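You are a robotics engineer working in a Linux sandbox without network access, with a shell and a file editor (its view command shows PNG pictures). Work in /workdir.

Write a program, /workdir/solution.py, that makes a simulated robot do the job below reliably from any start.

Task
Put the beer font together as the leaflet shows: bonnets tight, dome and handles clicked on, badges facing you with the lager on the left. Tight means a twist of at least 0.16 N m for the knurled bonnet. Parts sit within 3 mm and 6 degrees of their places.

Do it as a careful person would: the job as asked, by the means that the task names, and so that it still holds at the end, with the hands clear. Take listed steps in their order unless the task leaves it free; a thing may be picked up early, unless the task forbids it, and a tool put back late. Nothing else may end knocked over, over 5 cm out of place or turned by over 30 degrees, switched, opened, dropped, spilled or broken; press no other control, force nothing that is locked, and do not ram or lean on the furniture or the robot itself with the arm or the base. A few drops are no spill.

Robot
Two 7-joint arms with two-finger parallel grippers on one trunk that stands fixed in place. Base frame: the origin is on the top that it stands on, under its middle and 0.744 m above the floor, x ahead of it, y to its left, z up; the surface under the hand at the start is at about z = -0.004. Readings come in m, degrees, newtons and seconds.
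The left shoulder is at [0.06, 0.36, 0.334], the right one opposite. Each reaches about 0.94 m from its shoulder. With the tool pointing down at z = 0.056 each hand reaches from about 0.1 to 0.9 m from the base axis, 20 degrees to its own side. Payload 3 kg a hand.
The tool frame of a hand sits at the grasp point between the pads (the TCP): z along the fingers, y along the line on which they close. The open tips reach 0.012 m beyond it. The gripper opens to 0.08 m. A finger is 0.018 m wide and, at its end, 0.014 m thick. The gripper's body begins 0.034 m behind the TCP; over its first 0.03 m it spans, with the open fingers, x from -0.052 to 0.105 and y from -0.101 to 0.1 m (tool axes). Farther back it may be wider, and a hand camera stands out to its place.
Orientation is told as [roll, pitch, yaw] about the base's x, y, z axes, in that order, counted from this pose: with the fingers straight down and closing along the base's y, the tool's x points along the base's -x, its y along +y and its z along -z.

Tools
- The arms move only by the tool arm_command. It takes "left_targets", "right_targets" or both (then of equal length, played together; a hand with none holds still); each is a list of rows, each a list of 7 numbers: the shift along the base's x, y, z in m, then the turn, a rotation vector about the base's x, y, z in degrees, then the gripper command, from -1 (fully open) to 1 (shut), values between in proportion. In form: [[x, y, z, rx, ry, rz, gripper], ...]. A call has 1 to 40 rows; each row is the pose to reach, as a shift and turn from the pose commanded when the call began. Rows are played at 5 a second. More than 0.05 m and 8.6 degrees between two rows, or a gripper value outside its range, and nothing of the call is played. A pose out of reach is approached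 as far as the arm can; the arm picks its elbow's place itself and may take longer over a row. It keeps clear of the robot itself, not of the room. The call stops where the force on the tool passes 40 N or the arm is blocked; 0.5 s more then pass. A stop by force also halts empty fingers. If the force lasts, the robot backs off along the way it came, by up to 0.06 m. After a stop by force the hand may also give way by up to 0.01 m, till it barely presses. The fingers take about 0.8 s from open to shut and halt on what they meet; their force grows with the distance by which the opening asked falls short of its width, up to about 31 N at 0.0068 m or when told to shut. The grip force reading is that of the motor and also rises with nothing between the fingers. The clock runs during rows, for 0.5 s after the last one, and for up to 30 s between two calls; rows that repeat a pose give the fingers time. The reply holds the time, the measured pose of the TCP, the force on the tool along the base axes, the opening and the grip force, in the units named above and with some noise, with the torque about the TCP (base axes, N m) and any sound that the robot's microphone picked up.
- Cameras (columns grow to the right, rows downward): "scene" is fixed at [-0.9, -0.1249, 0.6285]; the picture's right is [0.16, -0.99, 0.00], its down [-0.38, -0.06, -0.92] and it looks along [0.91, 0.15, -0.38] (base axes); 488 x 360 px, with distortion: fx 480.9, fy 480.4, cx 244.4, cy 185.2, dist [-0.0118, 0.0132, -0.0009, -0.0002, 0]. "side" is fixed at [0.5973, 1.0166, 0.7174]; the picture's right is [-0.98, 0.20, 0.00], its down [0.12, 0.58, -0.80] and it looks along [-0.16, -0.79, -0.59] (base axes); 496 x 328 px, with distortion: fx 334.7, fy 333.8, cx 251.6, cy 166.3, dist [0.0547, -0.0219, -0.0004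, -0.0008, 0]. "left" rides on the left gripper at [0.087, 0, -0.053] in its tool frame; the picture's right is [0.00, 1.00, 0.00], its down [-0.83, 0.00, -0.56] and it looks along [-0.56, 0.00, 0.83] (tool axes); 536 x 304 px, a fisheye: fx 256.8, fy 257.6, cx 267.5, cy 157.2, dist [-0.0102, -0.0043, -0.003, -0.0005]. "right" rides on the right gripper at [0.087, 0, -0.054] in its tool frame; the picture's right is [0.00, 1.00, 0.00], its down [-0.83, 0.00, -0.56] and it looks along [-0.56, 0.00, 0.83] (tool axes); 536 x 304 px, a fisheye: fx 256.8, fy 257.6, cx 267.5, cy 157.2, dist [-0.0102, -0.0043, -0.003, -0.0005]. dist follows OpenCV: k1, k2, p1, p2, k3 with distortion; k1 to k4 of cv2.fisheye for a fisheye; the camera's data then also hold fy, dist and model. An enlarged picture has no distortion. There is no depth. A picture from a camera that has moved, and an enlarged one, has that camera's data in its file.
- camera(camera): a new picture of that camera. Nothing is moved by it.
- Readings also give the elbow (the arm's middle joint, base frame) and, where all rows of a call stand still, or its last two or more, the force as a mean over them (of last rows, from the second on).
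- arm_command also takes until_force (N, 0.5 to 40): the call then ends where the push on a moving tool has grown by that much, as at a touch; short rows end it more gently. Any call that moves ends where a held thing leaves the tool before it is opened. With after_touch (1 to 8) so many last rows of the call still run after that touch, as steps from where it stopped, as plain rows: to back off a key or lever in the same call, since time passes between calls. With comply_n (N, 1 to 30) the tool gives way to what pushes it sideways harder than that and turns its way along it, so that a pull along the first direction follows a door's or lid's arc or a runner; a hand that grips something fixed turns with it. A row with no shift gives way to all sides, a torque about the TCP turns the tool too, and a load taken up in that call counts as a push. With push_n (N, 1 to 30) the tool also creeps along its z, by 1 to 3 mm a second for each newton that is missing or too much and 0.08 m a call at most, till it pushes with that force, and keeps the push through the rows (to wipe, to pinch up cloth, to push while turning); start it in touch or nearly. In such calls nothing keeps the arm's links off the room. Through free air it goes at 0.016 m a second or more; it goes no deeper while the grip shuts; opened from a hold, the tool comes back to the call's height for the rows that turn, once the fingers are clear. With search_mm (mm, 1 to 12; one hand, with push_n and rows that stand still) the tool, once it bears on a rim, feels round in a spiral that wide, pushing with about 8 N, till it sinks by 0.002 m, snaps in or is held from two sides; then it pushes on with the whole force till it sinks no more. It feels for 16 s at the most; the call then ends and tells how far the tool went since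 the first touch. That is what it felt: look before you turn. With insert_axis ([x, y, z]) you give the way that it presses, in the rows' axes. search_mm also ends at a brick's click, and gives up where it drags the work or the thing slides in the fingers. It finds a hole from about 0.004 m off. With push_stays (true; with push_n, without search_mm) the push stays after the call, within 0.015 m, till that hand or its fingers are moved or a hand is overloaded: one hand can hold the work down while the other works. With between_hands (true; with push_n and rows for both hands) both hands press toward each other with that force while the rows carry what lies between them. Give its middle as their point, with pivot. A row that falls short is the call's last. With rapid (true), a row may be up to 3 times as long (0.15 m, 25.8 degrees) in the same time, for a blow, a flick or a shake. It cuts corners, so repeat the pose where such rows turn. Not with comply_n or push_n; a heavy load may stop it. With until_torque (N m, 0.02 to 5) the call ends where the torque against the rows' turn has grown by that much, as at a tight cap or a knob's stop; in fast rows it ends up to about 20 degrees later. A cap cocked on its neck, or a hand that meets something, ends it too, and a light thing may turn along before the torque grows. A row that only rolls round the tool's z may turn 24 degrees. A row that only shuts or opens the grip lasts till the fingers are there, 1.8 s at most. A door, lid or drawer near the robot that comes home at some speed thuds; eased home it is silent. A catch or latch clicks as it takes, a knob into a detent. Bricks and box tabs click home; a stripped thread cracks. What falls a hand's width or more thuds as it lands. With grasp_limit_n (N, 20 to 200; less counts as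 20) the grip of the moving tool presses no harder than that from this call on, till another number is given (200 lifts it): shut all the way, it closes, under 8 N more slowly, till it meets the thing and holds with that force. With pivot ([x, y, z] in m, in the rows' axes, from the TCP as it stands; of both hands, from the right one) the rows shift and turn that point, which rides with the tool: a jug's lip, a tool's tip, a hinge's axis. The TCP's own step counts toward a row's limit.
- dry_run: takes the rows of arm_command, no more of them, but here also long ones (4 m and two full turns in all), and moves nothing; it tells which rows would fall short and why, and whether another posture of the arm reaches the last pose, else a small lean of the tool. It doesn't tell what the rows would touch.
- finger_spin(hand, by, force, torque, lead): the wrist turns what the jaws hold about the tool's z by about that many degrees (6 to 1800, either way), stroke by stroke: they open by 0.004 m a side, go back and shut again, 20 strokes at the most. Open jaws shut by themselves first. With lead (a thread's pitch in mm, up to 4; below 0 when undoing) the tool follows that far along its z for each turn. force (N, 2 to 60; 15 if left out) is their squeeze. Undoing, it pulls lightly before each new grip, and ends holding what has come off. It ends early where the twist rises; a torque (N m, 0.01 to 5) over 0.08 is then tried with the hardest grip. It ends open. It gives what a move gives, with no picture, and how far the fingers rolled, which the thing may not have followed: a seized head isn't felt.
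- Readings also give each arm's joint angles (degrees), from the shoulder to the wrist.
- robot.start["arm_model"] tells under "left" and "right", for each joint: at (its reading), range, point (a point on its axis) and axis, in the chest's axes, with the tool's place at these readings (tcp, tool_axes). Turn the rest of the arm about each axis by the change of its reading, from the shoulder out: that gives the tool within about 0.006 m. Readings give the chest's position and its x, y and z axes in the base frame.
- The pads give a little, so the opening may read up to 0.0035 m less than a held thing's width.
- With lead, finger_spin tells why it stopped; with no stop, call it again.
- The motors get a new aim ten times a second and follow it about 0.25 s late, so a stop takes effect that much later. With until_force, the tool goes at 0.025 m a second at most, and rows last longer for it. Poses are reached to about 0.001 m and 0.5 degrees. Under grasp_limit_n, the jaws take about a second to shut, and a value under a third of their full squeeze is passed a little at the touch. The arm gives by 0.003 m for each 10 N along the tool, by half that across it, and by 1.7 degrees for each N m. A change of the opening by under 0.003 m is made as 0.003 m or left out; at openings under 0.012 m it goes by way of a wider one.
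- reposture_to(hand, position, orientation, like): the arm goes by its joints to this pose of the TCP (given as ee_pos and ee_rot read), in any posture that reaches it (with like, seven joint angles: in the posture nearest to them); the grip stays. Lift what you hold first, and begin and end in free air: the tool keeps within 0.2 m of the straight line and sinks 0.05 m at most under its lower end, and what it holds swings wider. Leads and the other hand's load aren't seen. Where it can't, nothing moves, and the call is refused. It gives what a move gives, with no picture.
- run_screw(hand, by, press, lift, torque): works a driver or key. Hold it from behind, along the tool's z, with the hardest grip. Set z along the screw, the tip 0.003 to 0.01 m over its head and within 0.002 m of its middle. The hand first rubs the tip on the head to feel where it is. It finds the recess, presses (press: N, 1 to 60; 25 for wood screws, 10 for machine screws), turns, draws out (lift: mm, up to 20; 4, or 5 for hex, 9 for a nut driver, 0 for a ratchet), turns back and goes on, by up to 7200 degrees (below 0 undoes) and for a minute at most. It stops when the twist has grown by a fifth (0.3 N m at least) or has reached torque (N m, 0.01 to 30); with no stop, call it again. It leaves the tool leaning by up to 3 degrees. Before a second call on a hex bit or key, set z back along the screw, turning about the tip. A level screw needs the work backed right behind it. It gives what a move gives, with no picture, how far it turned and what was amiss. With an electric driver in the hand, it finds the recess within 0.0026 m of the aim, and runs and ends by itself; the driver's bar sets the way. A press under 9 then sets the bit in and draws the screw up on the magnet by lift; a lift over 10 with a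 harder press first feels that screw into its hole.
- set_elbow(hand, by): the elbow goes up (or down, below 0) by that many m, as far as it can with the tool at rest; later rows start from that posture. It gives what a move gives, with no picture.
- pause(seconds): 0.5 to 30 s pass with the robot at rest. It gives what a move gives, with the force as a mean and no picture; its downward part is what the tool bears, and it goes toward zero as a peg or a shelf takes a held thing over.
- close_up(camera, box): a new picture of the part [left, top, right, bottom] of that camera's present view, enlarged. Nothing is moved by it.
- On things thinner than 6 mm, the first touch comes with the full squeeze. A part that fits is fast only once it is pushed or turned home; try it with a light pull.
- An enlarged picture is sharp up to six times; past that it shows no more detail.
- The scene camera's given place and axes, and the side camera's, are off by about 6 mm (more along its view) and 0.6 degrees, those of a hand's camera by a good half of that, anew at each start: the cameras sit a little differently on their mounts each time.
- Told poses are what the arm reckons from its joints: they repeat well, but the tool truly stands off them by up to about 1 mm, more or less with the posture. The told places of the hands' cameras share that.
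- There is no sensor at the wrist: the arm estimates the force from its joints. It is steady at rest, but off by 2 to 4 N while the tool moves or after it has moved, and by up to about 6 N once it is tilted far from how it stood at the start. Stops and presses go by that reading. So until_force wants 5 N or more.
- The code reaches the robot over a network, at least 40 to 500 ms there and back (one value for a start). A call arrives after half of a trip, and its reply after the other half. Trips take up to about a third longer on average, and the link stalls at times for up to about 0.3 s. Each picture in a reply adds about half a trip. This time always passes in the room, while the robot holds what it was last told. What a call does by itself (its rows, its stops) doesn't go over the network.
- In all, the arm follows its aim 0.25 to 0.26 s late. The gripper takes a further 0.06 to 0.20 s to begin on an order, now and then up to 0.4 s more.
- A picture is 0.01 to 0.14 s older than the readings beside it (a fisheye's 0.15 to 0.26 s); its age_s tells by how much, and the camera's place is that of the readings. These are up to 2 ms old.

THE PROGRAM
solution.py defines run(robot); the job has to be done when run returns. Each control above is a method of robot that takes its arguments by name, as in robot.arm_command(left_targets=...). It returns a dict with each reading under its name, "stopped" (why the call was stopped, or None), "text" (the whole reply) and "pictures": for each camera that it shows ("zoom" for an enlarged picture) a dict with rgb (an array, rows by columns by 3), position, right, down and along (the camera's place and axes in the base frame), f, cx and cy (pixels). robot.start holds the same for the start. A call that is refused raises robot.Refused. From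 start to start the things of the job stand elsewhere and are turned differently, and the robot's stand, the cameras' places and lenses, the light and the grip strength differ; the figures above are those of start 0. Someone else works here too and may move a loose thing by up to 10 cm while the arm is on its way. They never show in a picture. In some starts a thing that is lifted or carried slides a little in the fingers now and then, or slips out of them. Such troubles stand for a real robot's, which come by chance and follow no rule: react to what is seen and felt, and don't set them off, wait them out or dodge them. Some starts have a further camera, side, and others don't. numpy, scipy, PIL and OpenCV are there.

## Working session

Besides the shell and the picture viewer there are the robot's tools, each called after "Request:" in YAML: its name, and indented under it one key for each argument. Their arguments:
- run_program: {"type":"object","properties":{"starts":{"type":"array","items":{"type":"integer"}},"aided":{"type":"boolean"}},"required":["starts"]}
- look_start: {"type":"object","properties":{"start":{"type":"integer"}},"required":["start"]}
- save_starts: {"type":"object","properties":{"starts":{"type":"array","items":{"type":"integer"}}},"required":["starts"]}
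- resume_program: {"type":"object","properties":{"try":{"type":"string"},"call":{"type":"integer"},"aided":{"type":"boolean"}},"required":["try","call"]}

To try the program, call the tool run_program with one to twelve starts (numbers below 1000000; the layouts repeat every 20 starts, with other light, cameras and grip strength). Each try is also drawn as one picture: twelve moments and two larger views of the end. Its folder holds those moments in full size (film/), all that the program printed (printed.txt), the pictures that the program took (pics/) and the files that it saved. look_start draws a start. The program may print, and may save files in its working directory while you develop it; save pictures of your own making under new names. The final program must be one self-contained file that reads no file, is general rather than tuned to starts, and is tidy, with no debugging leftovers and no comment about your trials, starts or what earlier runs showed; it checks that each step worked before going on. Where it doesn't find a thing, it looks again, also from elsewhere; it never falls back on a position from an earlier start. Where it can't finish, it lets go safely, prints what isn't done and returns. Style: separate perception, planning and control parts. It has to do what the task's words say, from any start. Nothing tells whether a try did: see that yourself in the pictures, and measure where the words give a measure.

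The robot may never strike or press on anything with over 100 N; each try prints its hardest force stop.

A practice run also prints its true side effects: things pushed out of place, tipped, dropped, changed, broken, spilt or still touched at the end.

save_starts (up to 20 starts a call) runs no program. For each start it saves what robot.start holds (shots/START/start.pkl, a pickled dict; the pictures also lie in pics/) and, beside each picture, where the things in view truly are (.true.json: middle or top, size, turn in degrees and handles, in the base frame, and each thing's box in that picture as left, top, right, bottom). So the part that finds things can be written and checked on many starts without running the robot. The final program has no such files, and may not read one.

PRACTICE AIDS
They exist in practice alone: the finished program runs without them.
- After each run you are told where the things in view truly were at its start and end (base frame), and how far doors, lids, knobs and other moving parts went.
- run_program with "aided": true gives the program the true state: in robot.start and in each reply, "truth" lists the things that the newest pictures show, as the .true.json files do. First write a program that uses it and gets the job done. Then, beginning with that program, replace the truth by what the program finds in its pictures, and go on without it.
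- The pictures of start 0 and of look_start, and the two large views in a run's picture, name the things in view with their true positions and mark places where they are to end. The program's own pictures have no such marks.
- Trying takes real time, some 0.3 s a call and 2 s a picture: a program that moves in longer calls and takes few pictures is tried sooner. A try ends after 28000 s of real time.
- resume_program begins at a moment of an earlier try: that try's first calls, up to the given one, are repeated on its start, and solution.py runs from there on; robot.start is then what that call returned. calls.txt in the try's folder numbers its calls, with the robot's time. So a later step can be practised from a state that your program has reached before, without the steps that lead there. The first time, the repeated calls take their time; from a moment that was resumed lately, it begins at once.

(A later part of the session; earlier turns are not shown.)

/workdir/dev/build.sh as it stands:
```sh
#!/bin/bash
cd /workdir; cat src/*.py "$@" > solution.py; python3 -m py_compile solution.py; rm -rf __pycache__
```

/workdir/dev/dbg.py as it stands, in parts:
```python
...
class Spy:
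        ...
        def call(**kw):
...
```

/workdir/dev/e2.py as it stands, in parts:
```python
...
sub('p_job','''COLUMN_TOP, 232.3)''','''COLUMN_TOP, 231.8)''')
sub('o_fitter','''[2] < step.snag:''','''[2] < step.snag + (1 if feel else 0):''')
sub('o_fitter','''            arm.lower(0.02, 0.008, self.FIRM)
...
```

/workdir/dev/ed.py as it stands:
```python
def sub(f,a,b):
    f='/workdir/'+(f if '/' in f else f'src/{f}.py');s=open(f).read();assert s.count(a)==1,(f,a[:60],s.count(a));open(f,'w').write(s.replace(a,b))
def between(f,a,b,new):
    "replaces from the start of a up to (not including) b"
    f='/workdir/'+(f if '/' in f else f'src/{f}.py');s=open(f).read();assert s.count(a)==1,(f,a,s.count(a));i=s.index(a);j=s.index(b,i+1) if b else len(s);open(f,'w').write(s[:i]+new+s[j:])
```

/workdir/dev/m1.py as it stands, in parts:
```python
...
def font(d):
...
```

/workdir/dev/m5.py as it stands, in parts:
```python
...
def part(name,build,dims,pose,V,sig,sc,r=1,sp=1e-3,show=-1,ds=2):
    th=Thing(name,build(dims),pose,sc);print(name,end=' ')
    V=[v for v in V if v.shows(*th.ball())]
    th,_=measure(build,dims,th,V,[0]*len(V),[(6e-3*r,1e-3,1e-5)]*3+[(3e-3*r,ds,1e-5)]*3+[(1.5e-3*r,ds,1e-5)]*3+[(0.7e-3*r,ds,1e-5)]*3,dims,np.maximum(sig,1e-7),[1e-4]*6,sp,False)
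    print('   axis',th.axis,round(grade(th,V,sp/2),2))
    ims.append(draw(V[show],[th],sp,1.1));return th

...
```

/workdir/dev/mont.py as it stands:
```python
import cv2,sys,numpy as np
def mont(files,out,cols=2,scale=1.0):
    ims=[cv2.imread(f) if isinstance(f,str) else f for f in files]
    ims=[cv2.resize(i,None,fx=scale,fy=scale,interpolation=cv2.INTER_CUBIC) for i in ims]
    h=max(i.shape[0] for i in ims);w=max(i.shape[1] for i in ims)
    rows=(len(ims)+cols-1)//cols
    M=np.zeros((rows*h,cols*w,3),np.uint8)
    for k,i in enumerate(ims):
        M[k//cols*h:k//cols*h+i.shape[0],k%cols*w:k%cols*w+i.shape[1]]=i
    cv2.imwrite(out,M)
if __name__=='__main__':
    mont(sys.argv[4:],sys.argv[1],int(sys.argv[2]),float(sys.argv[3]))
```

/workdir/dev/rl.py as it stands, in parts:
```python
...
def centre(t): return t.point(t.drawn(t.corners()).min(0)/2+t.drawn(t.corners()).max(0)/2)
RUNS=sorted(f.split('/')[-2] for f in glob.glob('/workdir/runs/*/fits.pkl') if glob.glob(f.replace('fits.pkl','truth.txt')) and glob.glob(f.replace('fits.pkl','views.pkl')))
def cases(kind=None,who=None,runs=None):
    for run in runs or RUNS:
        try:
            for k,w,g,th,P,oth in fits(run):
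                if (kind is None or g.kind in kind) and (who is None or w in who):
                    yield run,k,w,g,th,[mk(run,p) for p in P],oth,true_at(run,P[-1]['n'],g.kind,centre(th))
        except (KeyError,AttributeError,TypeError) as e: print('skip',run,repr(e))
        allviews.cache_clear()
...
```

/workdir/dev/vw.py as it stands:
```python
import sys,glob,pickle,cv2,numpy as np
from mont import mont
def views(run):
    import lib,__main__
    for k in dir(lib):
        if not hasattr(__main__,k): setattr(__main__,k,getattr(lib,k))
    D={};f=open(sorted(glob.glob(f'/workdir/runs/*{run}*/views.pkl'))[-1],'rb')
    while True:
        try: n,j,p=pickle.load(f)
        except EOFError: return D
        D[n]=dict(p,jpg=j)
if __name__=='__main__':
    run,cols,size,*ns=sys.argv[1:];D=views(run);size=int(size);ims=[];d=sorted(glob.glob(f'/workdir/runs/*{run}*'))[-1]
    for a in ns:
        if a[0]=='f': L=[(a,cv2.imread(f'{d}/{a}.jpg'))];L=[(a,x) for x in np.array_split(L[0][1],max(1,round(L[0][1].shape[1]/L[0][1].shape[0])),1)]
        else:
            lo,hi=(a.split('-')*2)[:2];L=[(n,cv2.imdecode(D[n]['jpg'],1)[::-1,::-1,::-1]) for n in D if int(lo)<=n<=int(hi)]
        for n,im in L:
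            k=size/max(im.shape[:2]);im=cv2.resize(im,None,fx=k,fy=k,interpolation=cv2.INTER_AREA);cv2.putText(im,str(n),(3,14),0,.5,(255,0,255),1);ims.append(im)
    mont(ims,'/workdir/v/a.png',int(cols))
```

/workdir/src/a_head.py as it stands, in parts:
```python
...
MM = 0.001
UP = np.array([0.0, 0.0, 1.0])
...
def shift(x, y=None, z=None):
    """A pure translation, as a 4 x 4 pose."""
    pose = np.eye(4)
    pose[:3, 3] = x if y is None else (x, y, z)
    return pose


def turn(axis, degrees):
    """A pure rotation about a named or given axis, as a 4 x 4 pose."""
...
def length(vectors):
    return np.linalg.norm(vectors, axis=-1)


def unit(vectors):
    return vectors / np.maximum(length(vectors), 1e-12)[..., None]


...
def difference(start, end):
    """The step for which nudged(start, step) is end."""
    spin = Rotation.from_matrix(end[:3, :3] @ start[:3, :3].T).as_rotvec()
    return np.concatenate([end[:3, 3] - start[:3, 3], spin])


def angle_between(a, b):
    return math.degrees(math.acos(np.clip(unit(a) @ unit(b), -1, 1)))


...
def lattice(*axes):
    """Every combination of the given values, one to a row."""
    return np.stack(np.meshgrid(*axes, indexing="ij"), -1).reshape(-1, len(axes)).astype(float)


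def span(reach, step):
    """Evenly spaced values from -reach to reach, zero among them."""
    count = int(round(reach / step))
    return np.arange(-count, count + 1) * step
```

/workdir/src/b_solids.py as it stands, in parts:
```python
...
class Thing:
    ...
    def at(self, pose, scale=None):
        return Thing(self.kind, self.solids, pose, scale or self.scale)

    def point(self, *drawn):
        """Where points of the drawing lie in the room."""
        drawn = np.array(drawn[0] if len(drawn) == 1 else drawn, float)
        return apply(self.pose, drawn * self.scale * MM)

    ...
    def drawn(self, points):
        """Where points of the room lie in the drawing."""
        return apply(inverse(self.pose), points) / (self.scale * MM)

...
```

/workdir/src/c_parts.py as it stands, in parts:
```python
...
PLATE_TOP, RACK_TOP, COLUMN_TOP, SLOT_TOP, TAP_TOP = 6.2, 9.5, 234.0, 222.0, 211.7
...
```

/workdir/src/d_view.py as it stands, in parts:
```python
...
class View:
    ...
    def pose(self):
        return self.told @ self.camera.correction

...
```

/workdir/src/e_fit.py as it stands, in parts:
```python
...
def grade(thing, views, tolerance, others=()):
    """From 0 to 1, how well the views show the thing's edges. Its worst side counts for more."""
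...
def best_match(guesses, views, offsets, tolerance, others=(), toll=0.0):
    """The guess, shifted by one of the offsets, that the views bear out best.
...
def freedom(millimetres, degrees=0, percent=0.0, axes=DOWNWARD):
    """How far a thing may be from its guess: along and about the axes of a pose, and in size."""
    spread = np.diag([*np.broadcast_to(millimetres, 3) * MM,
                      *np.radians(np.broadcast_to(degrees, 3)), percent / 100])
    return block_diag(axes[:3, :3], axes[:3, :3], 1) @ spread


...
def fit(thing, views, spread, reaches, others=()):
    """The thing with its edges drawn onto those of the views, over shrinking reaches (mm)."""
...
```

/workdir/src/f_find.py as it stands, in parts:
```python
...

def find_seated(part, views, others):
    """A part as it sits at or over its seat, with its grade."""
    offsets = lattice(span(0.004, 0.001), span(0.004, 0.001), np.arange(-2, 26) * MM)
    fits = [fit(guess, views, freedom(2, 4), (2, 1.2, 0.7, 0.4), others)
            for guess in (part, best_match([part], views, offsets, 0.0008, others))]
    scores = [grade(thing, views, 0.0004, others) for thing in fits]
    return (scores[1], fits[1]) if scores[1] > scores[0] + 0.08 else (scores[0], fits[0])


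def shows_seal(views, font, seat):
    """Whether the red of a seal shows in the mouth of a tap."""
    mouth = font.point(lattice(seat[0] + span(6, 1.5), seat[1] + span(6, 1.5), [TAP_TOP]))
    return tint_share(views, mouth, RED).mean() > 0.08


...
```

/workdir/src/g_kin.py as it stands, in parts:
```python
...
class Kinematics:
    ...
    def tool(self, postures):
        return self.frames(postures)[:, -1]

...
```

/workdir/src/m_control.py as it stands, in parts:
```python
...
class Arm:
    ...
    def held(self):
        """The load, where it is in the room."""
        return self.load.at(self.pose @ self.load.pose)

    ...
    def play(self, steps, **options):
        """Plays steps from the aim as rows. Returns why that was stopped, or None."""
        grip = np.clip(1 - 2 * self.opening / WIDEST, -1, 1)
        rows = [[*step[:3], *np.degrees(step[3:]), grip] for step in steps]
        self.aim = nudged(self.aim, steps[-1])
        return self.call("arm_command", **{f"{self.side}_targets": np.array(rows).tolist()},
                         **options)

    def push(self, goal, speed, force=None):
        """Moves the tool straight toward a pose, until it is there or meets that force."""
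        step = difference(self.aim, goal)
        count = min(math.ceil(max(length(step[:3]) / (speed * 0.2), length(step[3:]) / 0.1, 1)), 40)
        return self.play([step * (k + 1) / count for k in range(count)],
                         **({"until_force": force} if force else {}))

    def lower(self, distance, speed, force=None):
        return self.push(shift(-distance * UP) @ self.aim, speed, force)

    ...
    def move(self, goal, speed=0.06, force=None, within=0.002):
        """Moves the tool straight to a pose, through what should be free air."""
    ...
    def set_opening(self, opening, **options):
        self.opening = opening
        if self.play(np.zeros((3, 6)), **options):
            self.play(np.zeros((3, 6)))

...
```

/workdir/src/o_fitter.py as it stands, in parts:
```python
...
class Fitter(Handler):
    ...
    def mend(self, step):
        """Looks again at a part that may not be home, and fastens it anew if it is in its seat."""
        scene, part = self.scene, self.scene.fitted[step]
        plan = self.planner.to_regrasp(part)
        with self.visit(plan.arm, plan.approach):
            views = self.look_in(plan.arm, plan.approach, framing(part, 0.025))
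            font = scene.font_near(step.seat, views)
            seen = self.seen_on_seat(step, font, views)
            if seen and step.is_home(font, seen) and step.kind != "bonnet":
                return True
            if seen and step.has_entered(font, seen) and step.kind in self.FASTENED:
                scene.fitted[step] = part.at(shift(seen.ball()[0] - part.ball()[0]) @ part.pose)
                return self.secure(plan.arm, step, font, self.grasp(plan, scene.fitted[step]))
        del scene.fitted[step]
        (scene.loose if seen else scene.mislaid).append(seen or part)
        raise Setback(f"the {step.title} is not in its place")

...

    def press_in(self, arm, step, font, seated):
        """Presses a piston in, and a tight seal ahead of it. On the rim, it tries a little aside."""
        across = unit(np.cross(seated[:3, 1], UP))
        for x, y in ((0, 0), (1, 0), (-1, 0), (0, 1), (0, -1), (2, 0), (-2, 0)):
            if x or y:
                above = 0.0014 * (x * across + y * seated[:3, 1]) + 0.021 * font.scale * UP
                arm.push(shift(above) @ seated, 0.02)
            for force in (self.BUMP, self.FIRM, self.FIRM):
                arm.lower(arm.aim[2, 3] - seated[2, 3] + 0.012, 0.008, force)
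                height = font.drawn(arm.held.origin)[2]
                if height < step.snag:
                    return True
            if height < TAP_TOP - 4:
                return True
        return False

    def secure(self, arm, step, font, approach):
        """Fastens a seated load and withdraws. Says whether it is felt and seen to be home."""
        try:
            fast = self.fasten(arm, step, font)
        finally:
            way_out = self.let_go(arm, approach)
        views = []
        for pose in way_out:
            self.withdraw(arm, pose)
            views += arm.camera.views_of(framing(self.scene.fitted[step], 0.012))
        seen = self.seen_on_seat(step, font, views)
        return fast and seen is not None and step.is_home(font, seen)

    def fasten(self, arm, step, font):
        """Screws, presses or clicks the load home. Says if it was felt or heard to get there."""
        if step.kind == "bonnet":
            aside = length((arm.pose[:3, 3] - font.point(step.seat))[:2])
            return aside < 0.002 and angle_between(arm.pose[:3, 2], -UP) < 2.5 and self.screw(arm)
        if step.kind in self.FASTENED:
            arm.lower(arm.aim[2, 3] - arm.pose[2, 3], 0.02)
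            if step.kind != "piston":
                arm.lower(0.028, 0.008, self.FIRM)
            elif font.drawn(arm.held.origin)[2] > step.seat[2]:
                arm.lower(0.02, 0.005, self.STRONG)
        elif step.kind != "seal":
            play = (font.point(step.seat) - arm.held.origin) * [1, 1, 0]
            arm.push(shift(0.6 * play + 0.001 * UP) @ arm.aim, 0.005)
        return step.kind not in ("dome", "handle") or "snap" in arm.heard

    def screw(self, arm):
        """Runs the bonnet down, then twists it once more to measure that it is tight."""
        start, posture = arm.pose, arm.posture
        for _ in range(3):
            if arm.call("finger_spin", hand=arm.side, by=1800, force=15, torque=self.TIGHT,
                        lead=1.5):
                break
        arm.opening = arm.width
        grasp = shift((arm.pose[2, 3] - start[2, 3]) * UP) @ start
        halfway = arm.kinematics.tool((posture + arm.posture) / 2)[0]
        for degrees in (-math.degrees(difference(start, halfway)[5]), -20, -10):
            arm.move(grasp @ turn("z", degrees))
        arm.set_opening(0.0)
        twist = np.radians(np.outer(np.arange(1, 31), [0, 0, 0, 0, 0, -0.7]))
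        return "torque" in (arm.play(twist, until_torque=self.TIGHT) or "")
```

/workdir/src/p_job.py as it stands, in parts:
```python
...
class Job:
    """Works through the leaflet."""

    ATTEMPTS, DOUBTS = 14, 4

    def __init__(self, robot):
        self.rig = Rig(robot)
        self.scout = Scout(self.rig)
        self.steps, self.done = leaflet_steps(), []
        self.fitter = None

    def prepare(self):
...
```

```bash
cd /workdir/dev && cat lib.py | head -20; cat > t70.py <<'EOF'
from rl import *
import time
def find_seated2(part, views, others):
    offsets = lattice(span(0.004, 0.001), span(0.004, 0.001), np.arange(-2, 26) * MM)
    guesses=[part, best_match([part], views, offsets, 0.0008, others)]
    leans=[part.at(part.pose@turn('x',a)@turn('y',b)) for a,b in lattice(span(10,5),span(10,5))]
    guesses.append(best_match(leans,views,lattice(span(.002,.001),span(.002,.001),np.arange(0,18)*MM),.0008,others))
    fits = [fit(guess, views, freedom(2, 4), (2, 1.2, 0.7, 0.4), others) for guess in guesses]
    scores = [grade(thing, views, 0.0004, others) for thing in fits]
    return scores,fits
for run,k,w,g,th,V,oth,x in cases(['piston'],['seen_on_seat'],[r for r in RUNS if r>='035']):
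    t=time.time();s,f=find_seated2(g,V,oth)
    print(run,k,'true',((x['centre']-centre(g))*1e3).round(1),x.get('tilt',0),'|',' | '.join(f"{a:.2f} z{(centre(b)-x['centre'])[2]*1e3:.1f} t{angle_between(b.axis,UP):.0f}" for a,b in zip(s,f)),f'{time.time()-t:.1f}')
EOF
python3 t70.py | cut -c5-140
```

```text
import os
os.environ["OMP_NUM_THREADS"]=os.environ["OPENBLAS_NUM_THREADS"]="1"
import glob,os
for _f in sorted(glob.glob('/workdir/src/*.py')):
    exec(compile(open(_f).read(),_f,'exec'),globals())
import pickle
from mont import mont
class Cam:
    def __init__(s): s.correction=np.eye(4);s.cast=np.array([1,.9,.8])
def draw(view,things,spacing=1.5e-3,scale=1,flip=True,color=(0,255,0)):
    im=cv2.resize(view.rgb[...,::-1],None,fx=scale,fy=scale,interpolation=cv2.INTER_CUBIC)
    for t in things:
        P,_=view.outline(t,spacing)
        for u,v in (view.project(P)+0.5)*scale-0.5:
            cv2.circle(im,(int(u*16),int(v*16)),8,color,-1,cv2.LINE_AA,4)
    return im[::-1,::-1].copy() if flip else im
def unpack(p,cam):
    rgb=cv2.imdecode(p['jpg'],1);T=p['told']
    pic=dict(rgb=rgb,f=p['f'],cx=p['cx'],cy=p['cy'],position=T[:3,3],right=T[:3,0],down=T[:3,1],along=T[:3,2])
    v=View(pic,cam,*p['hand']);v.side=p['side']
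start25 22 true [ 0.3  0.4 -0.8] 0 | 0.61 z1.2 t1 | 0.61 z1.0 t0 | 0.61 z1.0 t0 0.5
start25 53 true [ 0.8  0.7 -0.7] 0 | 0.72 z1.4 t1 | 0.72 z1.4 t2 | 0.72 z1.4 t2 0.5
start28 22 true [ 0.3  1.3 -0.3] 5 | 0.54 z0.6 t3 | 0.53 z0.2 t1 | 0.52 z0.8 t1 0.4
start28 42 true [4.1 1.9 8.6] 11 | 0.49 z-4.9 t4 | 0.37 z-3.9 t0 | 0.57 z0.6 t12 0.5
start28 44 true [4.  1.7 8.4] 11 | 0.36 z-5.1 t5 | 0.37 z-1.4 t2 | 0.49 z0.9 t11 0.5
start28 45 true [3.  1.7 8.4] 11 | 0.50 z-4.4 t5 | 0.38 z-4.1 t0 | 0.47 z-0.5 t9 0.5
start28 47 true [1.9 1.3 8. ] 11 | 0.24 z-8.4 t3 | 0.38 z3.1 t2 | 0.51 z1.3 t9 0.5
start28 59 true [-0.1  0.5  0.3] 4 | 0.63 z-0.0 t1 | 0.63 z-0.2 t0 | 0.63 z-0.0 t0 0.5
start29 25 true [-1.   3.  11.2] 12 | 0.22 z-11.5 t4 | 0.41 z2.3 t3 | 0.56 z1.1 t10 0.5
start29 27 true [-0.9  3.7 10.7] 12 | 0.21 z-11.5 t4 | 0.33 z1.8 t3 | 0.49 z1.2 t9 0.5
start29 33 true [0.3 0.2 2.8] 4 | 0.58 z-0.7 t4 | 0.55 z-0.8 t1 | 0.59 z-0.8 t4 0.5
start29 35 true [1.  0.5 2.5] 4 | 0.50 z-0.3 t5 | 0.47 z0.4 t3 | 0.51 z0.0 t5 0.5
start29 36 true [ 1.  -0.5  0.5] 2 | 0.57 z0.8 t2 | 0.56 z0.9 t1 | 0.56 z0.9 t1 0.5
start29 55 true [-1.1  0.3  0.1] 0 | 0.64 z0.1 t3 | 0.65 z-0.1 t2 | 0.64 z0.1 t3 0.5
start31 22 true [0.3 0.6 1.2] 3 | 0.65 z0.6 t3 | 0.63 z0.9 t2 | 0.66 z-0.4 t7 0.5
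start31 24 true [0.6 0.8 1.2] 3 | 0.56 z-0.2 t4 | 0.55 z-2.6 t2 | 0.58 z-1.2 t6 0.5
start60 27 true [-0.9 -0.7  0.1] 0 | 0.57 z0.0 t3 | 0.57 z-0.1 t2 | 0.57 z0.0 t3 0.4
start60 42 true [-1.  -1.1 -0.7] 0 | 0.45 z0.7 t0 | 0.46 z0.3 t0 | 0.45 z0.8 t2 0.5
start64 23 true [1.2 0.5 0.9] 0 | 0.56 z-0.2 t1 | 0.56 z0.1 t1 | 0.56 z0.1 t1 0.5
start64 38 true [ 0.   0.2 -0.4] 0 | 0.40 z2.7 t1 | 0.41 z17.4 t1 | 0.41 z17.4 t1 0.5
start64 40 true [-0.5  0.3 -0.7] 0 | 0.63 z0.8 t1 | 0.64 z0.5 t1 | 0.63 z0.8 t1 0.5
start65 20 true [-0.3  0.4  0.3] 0 | 0.61 z-0.7 t2 | 0.61 z-0.8 t2 | 0.61 z-0.7 t2 0.5
start65 35 true [-2.1  0.6  0.4] 2 | 0.70 z0.3 t1 | 0.70 z0.3 t1 | 0.70 z0.3 t1 0.5
start66 31 true [ 0.2 -0.2  0.9] 0 | 0.53 z-0.5 t0 | 0.53 z-0.7 t0 | 0.52 z2.2 t3 0.5
start66 46 true [ 0.2  0.1 -0.2] 0 | 0.58 z0.1 t0 | 0.58 z-0.3 t0 | 0.58 z0.3 t1 0.5
start68 20 true [0.2 0.2 0.5] 0 | 0.53 z-0.9 t1 | 0.54 z1.2 t1 | 0.54 z1.2 t1 0.4
start68 36 true [0.1 0.4 0.9] 0 | 0.63 z-0.5 t2 | 0.63 z-0.1 t2 | 0.63 z-0.1 t2 0.5
start69 20 true [0.3 0.1 0.4] 0 | 0.59 z-0.8 t1 | 0.59 z-0.8 t1 | 0.59 z-0.8 t1 0.4
start69 37 true [ 0.6  0.1 -0. ] 0 | 0.60 z0.6 t0 | 0.60 z0.6 t0 | 0.60 z0.6 t0 0.5
start70 23 true [0.4 0.4 0.4] 0 | 0.63 z-0.7 t2 | 0.63 z-0.2 t3 | 0.63 z-0.2 t3 0.4
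start70 38 true [-1.  -0.7  1.9] 0 | 0.52 z-0.8 t0 | 0.50 z-0.2 t1 | 0.50 z-0.2 t1 0.5
start71 21 true [ 0.7 -0.3  0.8] 0 | 0.49 z-1.4 t1 | 0.49 z-1.5 t1 | 0.49 z-1.4 t1 0.4
start71 37 true [-0.2 -1.2  0. ] 0 | 0.62 z-0.7 t3 | 0.63 z-0.9 t3 | 0.62 z-0.7 t3 0.5
start72 24 true [-1.   0.2  0.9] 1 | 0.48 z-2.3 t2 | 0.49 z-2.2 t2 | 0.49 z-2.2 t2 0.4
start72 39 true [ 0.5 -1.5  0.3] 4 | 0.37 z-0.5 t2 | 0.38 z-0.5 t1 | 0.36 z-0.5 t3 0.5
start73 20 true [ 0.9 -0.2 -0.4] 0 | 0.51 z0.1 t1 | 0.53 z-0.7 t3 | 0.52 z-0.5 t3 0.4
start73 40 true [0.6 1.  1. ] 2 | 0.57 z1.0 t2 | 0.54 z1.3 t1 | 0.54 z1.3 t1 0.5
start73 42 true [ 0.7 -0.5  0.8] 2 | 0.50 z-1.3 t1 | 0.50 z-1.9 t1 | 0.43 z0.2 t4 0.5
start74 32 true [0.7 1.5 0.4] 1 | 0.57 z0.2 t2 | 0.60 z-0.5 t0 | 0.58 z0.0 t1 0.4
start74 49 true [-0.5  0.2  0.3] 2 | 0.58 z0.7 t1 | 0.63 z-0.7 t3 | 0.56 z0.7 t1 0.5
start75 24 true [-0.9 -1.7  0.3] 2 | 0.64 z-0.1 t2 | 0.64 z0.2 t2 | 0.55 z2.1 t5 0.5
start75 39 true [ 0.8 -0.7 -0.3] 0 | 0.62 z-0.1 t1 | 0.61 z0.1 t1 | 0.61 z0.1 t1 0.5
start76 28 true [ 0.8 -0.3  0.1] 0 | 0.61 z0.5 t2 | 0.61 z0.5 t1 | 0.62 z0.5 t3 0.5
start76 45 true [ 0.   0.3 -0.2] 2 | 0.51 z0.3 t2 | 0.51 z0.3 t0 | 0.50 z0.6 t1 0.5
start77 24 true [-0.1  0.4  0.7] 0 | 0.46 z0.2 t1 | 0.45 z0.3 t1 | 0.45 z0.3 t1 0.5
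start77 39 true [0.2 0.3 0.5] 0 | 0.35 z-0.8 t1 | 0.35 z-0.4 t1 | 0.35 z-0.4 t1 0.5
start81 21 true [0.8 0.2 0.4] 3 | 0.60 z0.3 t2 | 0.59 z-0.6 t1 | 0.59 z0.5 t1 0.5
start81 36 true [ 1.2 -0.1  0.2] 4 | 0.52 z-0.1 t2 | 0.52 z-0.1 t2 | 0.49 z1.3 t6 0.5
start78 21 true [ 1.1 -1.8  0.1] 1 | 0.66 z-0.2 t3 | 0.68 z-0.3 t2 | 0.67 z0.3 t2 0.5
start78 36 true [-1.1 -0.  -0.5] 0 | 0.46 z1.8 t1 | 0.43 z7.6 t1 | 0.43 z7.6 t1 0.5
start79 28 true [-0.8  1.3  8.1] 6 | 0.19 z-7.7 t1 | 0.32 z1.3 t2 | 0.45 z1.3 t5 0.5
start79 30 true [-0.7  1.1  8.1] 6 | 0.19 z-7.8 t2 | 0.35 z1.1 t1 | 0.46 z0.5 t6 0.5
start79 35 true [-0.5  1.7  7.5] 8 | 0.23 z-7.9 t2 | 0.29 z2.1 t1 | 0.50 z2.1 t7 0.5
start79 53 true [-0.6 -0.2 -0.5] 0 | 0.64 z0.2 t2 | 0.64 z0.2 t2 | 0.64 z0.2 t2 0.5
start80 23 true [ 0.9  0.1 -0.2] 0 | 0.62 z0.8 t1 | 0.62 z0.8 t1 | 0.62 z0.8 t1 0.5
start80 38 true [-0.9  0.2  1. ] 3 | 0.48 z0.2 t2 | 0.49 z-0.2 t2 | 0.47 z0.4 t1 0.5
start82 20 true [ 0.3 -0.6  0.7] 0 | 0.42 z-1.8 t2 | 0.45 z-1.1 t1 | 0.45 z-1.1 t1 0.5
start82 36 true [-0.4  0.3  0.4] 0 | 0.48 z-0.5 t1 | 0.49 z-1.0 t1 | 0.46 z0.1 t0 0.5
start83 20 true [-0.5 -0.3 -1.1] 0 | 0.47 z-0.8 t3 | 0.47 z-0.9 t2 | 0.46 z-0.6 t3 0.4
start83 41 true [-1.7 -0.2  1.5] 3 | 0.53 z-0.2 t1 | 0.54 z-0.1 t1 | 0.54 z-0.1 t1 0.5
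start84 23 true [-0.7 -0.   0.2] 0 | 0.54 z0.5 t1 | 0.54 z0.5 t1 | 0.54 z0.5 t1 0.4
start84 38 true [-1.2 -0.2 -0.9] 0 | 0.46 z2.3 t1 | 0.44 z21.0 t0 | 0.42 z19.3 t0 0.4
start85 20 true [ 1.1  0.6 -0.2] 0 | 0.63 z-0.9 t3 | 0.63 z-0.9 t3 | 0.63 z-0.9 t3 0.5
start85 37 true [ 0.7 -0.1  0. ] 0 | 0.72 z0.1 t1 | 0.72 z0.1 t1 | 0.72 z0.1 t1 0.5
start86 30 true [0.4 2.6 6.5] 7 | 0.41 z-2.3 t4 | 0.29 z-0.3 t1 | 0.53 z0.5 t6 0.5
start86 32 true [0.6 2.4 6.3] 7 | 0.56 z-1.2 t3 | 0.49 z-0.9 t2 | 0.53 z1.0 t7 0.4
start86 33 true [1.6 2.4 5.3] 7 | 0.49 z-0.6 t4 | 0.48 z0.0 t2 | 0.51 z0.4 t4 0.4
start86 35 true [1.6 2.7 5.2] 7 | 0.57 z-0.9 t4 | 0.43 z-0.4 t2 | 0.57 z0.5 t7 0.4
start86 36 true [1.6 2.7 5.2] 8 | 0.50 z-1.0 t3 | 0.50 z-0.6 t3 | 0.62 z0.5 t6 0.4
start86 38 true [1.5 2.7 5.4] 8 | 0.47 z-1.5 t4 | 0.43 z-1.4 t3 | 0.54 z1.0 t7 0.4
start86 39 true [1.5 2.7 5.4] 8 | 0.53 z-1.5 t3 | 0.52 z-0.4 t3 | 0.64 z1.0 t6 0.5
start86 57 true [-0.9  1.5  8.1] 8 | 0.24 z-8.2 t2 | 0.31 z3.7 t2 | 0.41 z0.1 t10 0.5
start68 10 true [1.1 2.5 5.8] 10 | 0.25 z-7.6 t3 | 0.32 z2.2 t1 | 0.29 z0.3 t12 0.4
start68 20 true [ 0.7 -0.4 -0.2] 0 | 0.61 z-0.7 t1 | 0.61 z-0.7 t1 | 0.61 z-0.7 t1 0.4
start69 10 true [0.  0.4 0.9] 4 | 0.63 z0.0 t5 | 0.59 z1.0 t2 | 0.56 z0.3 t7 0.4
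start69 20 true [0.5 0.1 0.4] 4 | 0.60 z-1.7 t3 | 0.60 z-1.8 t2 | 0.59 z-0.7 t1 0.4
start75 10 true [ 0.1 -0.2 -0.3] 0 | 0.53 z1.2 t0 | 0.55 z0.6 t0 | 0.53 z1.4 t0 0.4
start75 20 true [ 0.5 -0.4  0.3] 0 | 0.58 z-0.6 t1 | 0.58 z-0.8 t0 | 0.53 z0.5 t4 0.4
start79 10 true [ 1.3 -0.4 -0.1] 0 | 0.60 z0.4 t2 | 0.62 z1.2 t2 | 0.62 z1.2 t2 0.4
start79 22 true [-0.7 -0.2 -0.6] 0 | 0.58 z1.7 t0 | 0.58 z1.7 t0 | 0.58 z1.7 t0 0.4
start83 10 true [0.5 0.4 0.9] 0 | 0.58 z-1.0 t2 | 0.58 z-1.0 t2 | 0.58 z-1.0 t2 0.4
start83 23 true [-0.6 -0.5  0.5] 2 | 0.61 z-0.7 t3 | 0.54 z0.7 t2 | 0.54 z0.7 t2 0.4
start86 10 true [ 0.9 -0.6  0.6] 1 | 0.54 z0.0 t0 | 0.54 z0.0 t0 | 0.55 z2.9 t3 0.4
start86 20 true [ 1.  -0.4  0.8] 1 | 0.49 z0.8 t0 | 0.49 z0.8 t1 | 0.45 z3.0 t5 0.4
```

```bash
cd /workdir/dev && python3 - <<'EOF'
from ed import *
between('f_find','def find_seated(','def shows_seal','''def find_seated(part, views, others):
    """A part as it sits at or over its seat, with its grade. A piston that is stuck may lean."""
    lean, margin = (10, 0.035) if part.kind == "piston" else (0, 0.08)
    guesses = [part.at(part.pose @ turn("x", roll) @ turn("y", pitch))
               for roll, pitch in lattice(span(lean, 5), span(lean, 5))]
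    offsets = lattice(span(0.004, 0.001), span(0.004, 0.001), np.arange(-2, 26) * MM)
    fits = [fit(guess, views, freedom(2, 4), (2, 1.2, 0.7, 0.4), others)
            for guess in (part, best_match(guesses, views, offsets, 0.0008, others))]
    scores = [grade(thing, views, 0.0004, others) for thing in fits]
    best = int(scores[1] > scores[0] + margin)
    return scores[best], fits[best]


''')
between('o_fitter','    def press_in(','    def secure(','''    def press_in(self, arm, step, font, seated):
        """Presses a piston in, and a tight seal ahead of it. On the rim, it tries beside that."""
        across = unit(np.cross(seated[:3, 1], UP))
        for x, y in ((0, 0), (1, 0), (-1, 0), (0, 1), (0, -1), (2, 0), (-2, 0)):
            goal = shift(0.0014 * (x * across + y * seated[:3, 1])) @ seated
            if x or y:
                arm.push(shift(0.021 * font.scale * UP) @ goal, 0.02)
            for force in (self.BUMP, self.FIRM, self.FIRM):
                height = self.press(arm, font, goal, force)
                if height < step.snag:
                    return True
            if height < TAP_TOP - 4:
                return True
        return False

    def press(self, arm, font, goal, force):
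        """Presses down toward a pose, from right above it. Returns the load's height as drawn."""
        above = shift((arm.aim[2, 3] - goal[2, 3]) * UP) @ goal
        if length(above[:3, 3] - arm.aim[:3, 3]) > 0.0025:
            arm.push(above, 0.01)
        arm.lower(above[2, 3] - goal[2, 3] + 0.015, 0.008, force)
        return font.drawn(arm.held.origin)[2]

''')
between('o_fitter','    def fasten(',None,'''    def fasten(self, arm, step, font):
        """Screws, presses or clicks the load home. Says if it was felt or heard to get there."""
        offset = font.point(step.seat) - arm.held.origin
        if step.kind == "bonnet":
            aside = length((arm.pose[:3, 3] - font.point(step.seat))[:2])
            return aside < 0.002 and angle_between(arm.pose[:3, 2], -UP) < 2.5 and self.screw(arm)
        if step.kind in self.FASTENED:
            arm.lower(arm.aim[2, 3] - arm.pose[2, 3], 0.02)
            if step.kind == "piston":
                goal = shift(offset) @ arm.pose
                return offset[2] > 0 or any(self.press(arm, font, goal, force) < step.seat[2] + 2
                                            for force in (self.STRONG, self.FIRM, self.FIRM))
            arm.lower(0.028, 0.008, self.FIRM)
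            return "snap" in arm.heard
        if step.kind != "seal":
            arm.push(shift(*0.6 * offset[:2], 0.001) @ arm.aim, 0.005)
        return True

    def screw(self, arm):
        """Runs the bonnet down, then twists it once more to measure that it is tight."""
        start, posture = arm.pose, arm.posture
        for _ in range(3):
            stopped = arm.call("finger_spin", hand=arm.side, by=1800, force=15, torque=self.TIGHT,
                               lead=1.5)
            arm.opening = arm.width
            if length((arm.pose - start)[:2, 3]) > 0.005:
                arm.lower(-0.02, 0.025)
                return False
            if stopped:
                break
        grasp = shift((arm.pose[2, 3] - start[2, 3]) * UP) @ start
        halfway = arm.kinematics.tool((posture + arm.posture) / 2)[0]
        for degrees in (-math.degrees(difference(start, halfway)[5]), -20, -10):
            arm.move(grasp @ turn("z", degrees))
        arm.set_opening(0.0)
        twist = np.radians(np.outer(np.arange(1, 31), [0, 0, 0, 0, 0, -0.7]))
        return "torque" in (arm.play(twist, until_torque=self.TIGHT) or "")


''')
sub('p_job','ATTEMPTS, DOUBTS = 14, 4','ATTEMPTS, DOUBTS = 20, 4')
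EOF
cd .. && grep -n "beyond_shape" -A8 src/c_parts.py | head -30; dev/build.sh dev/dbg.py
```

```text
65:def beyond_shape():
66-    """The higher table behind the font's own, and the things on it."""
67-    return [Block((348, 900), (-900, 900), (0, 135)), Block((420, 900), (-900, 900), (135, 270))]
68-
69-
70-def tray_shape():
71-    corners = np.array([(45.3, 90.5), (-45.3, 90.5), (-45.3, -90.5), (45.3, -90.5)])
72-    rims = [[(*a, z), (*b, z)] for a, b in zip(corners, np.roll(corners, 1, 0)) for z in (0, 22.7)]
73-    ledges = [[(-42, y, 16), (42, y, 16)] for y in (-81.1, 81.1)]
```

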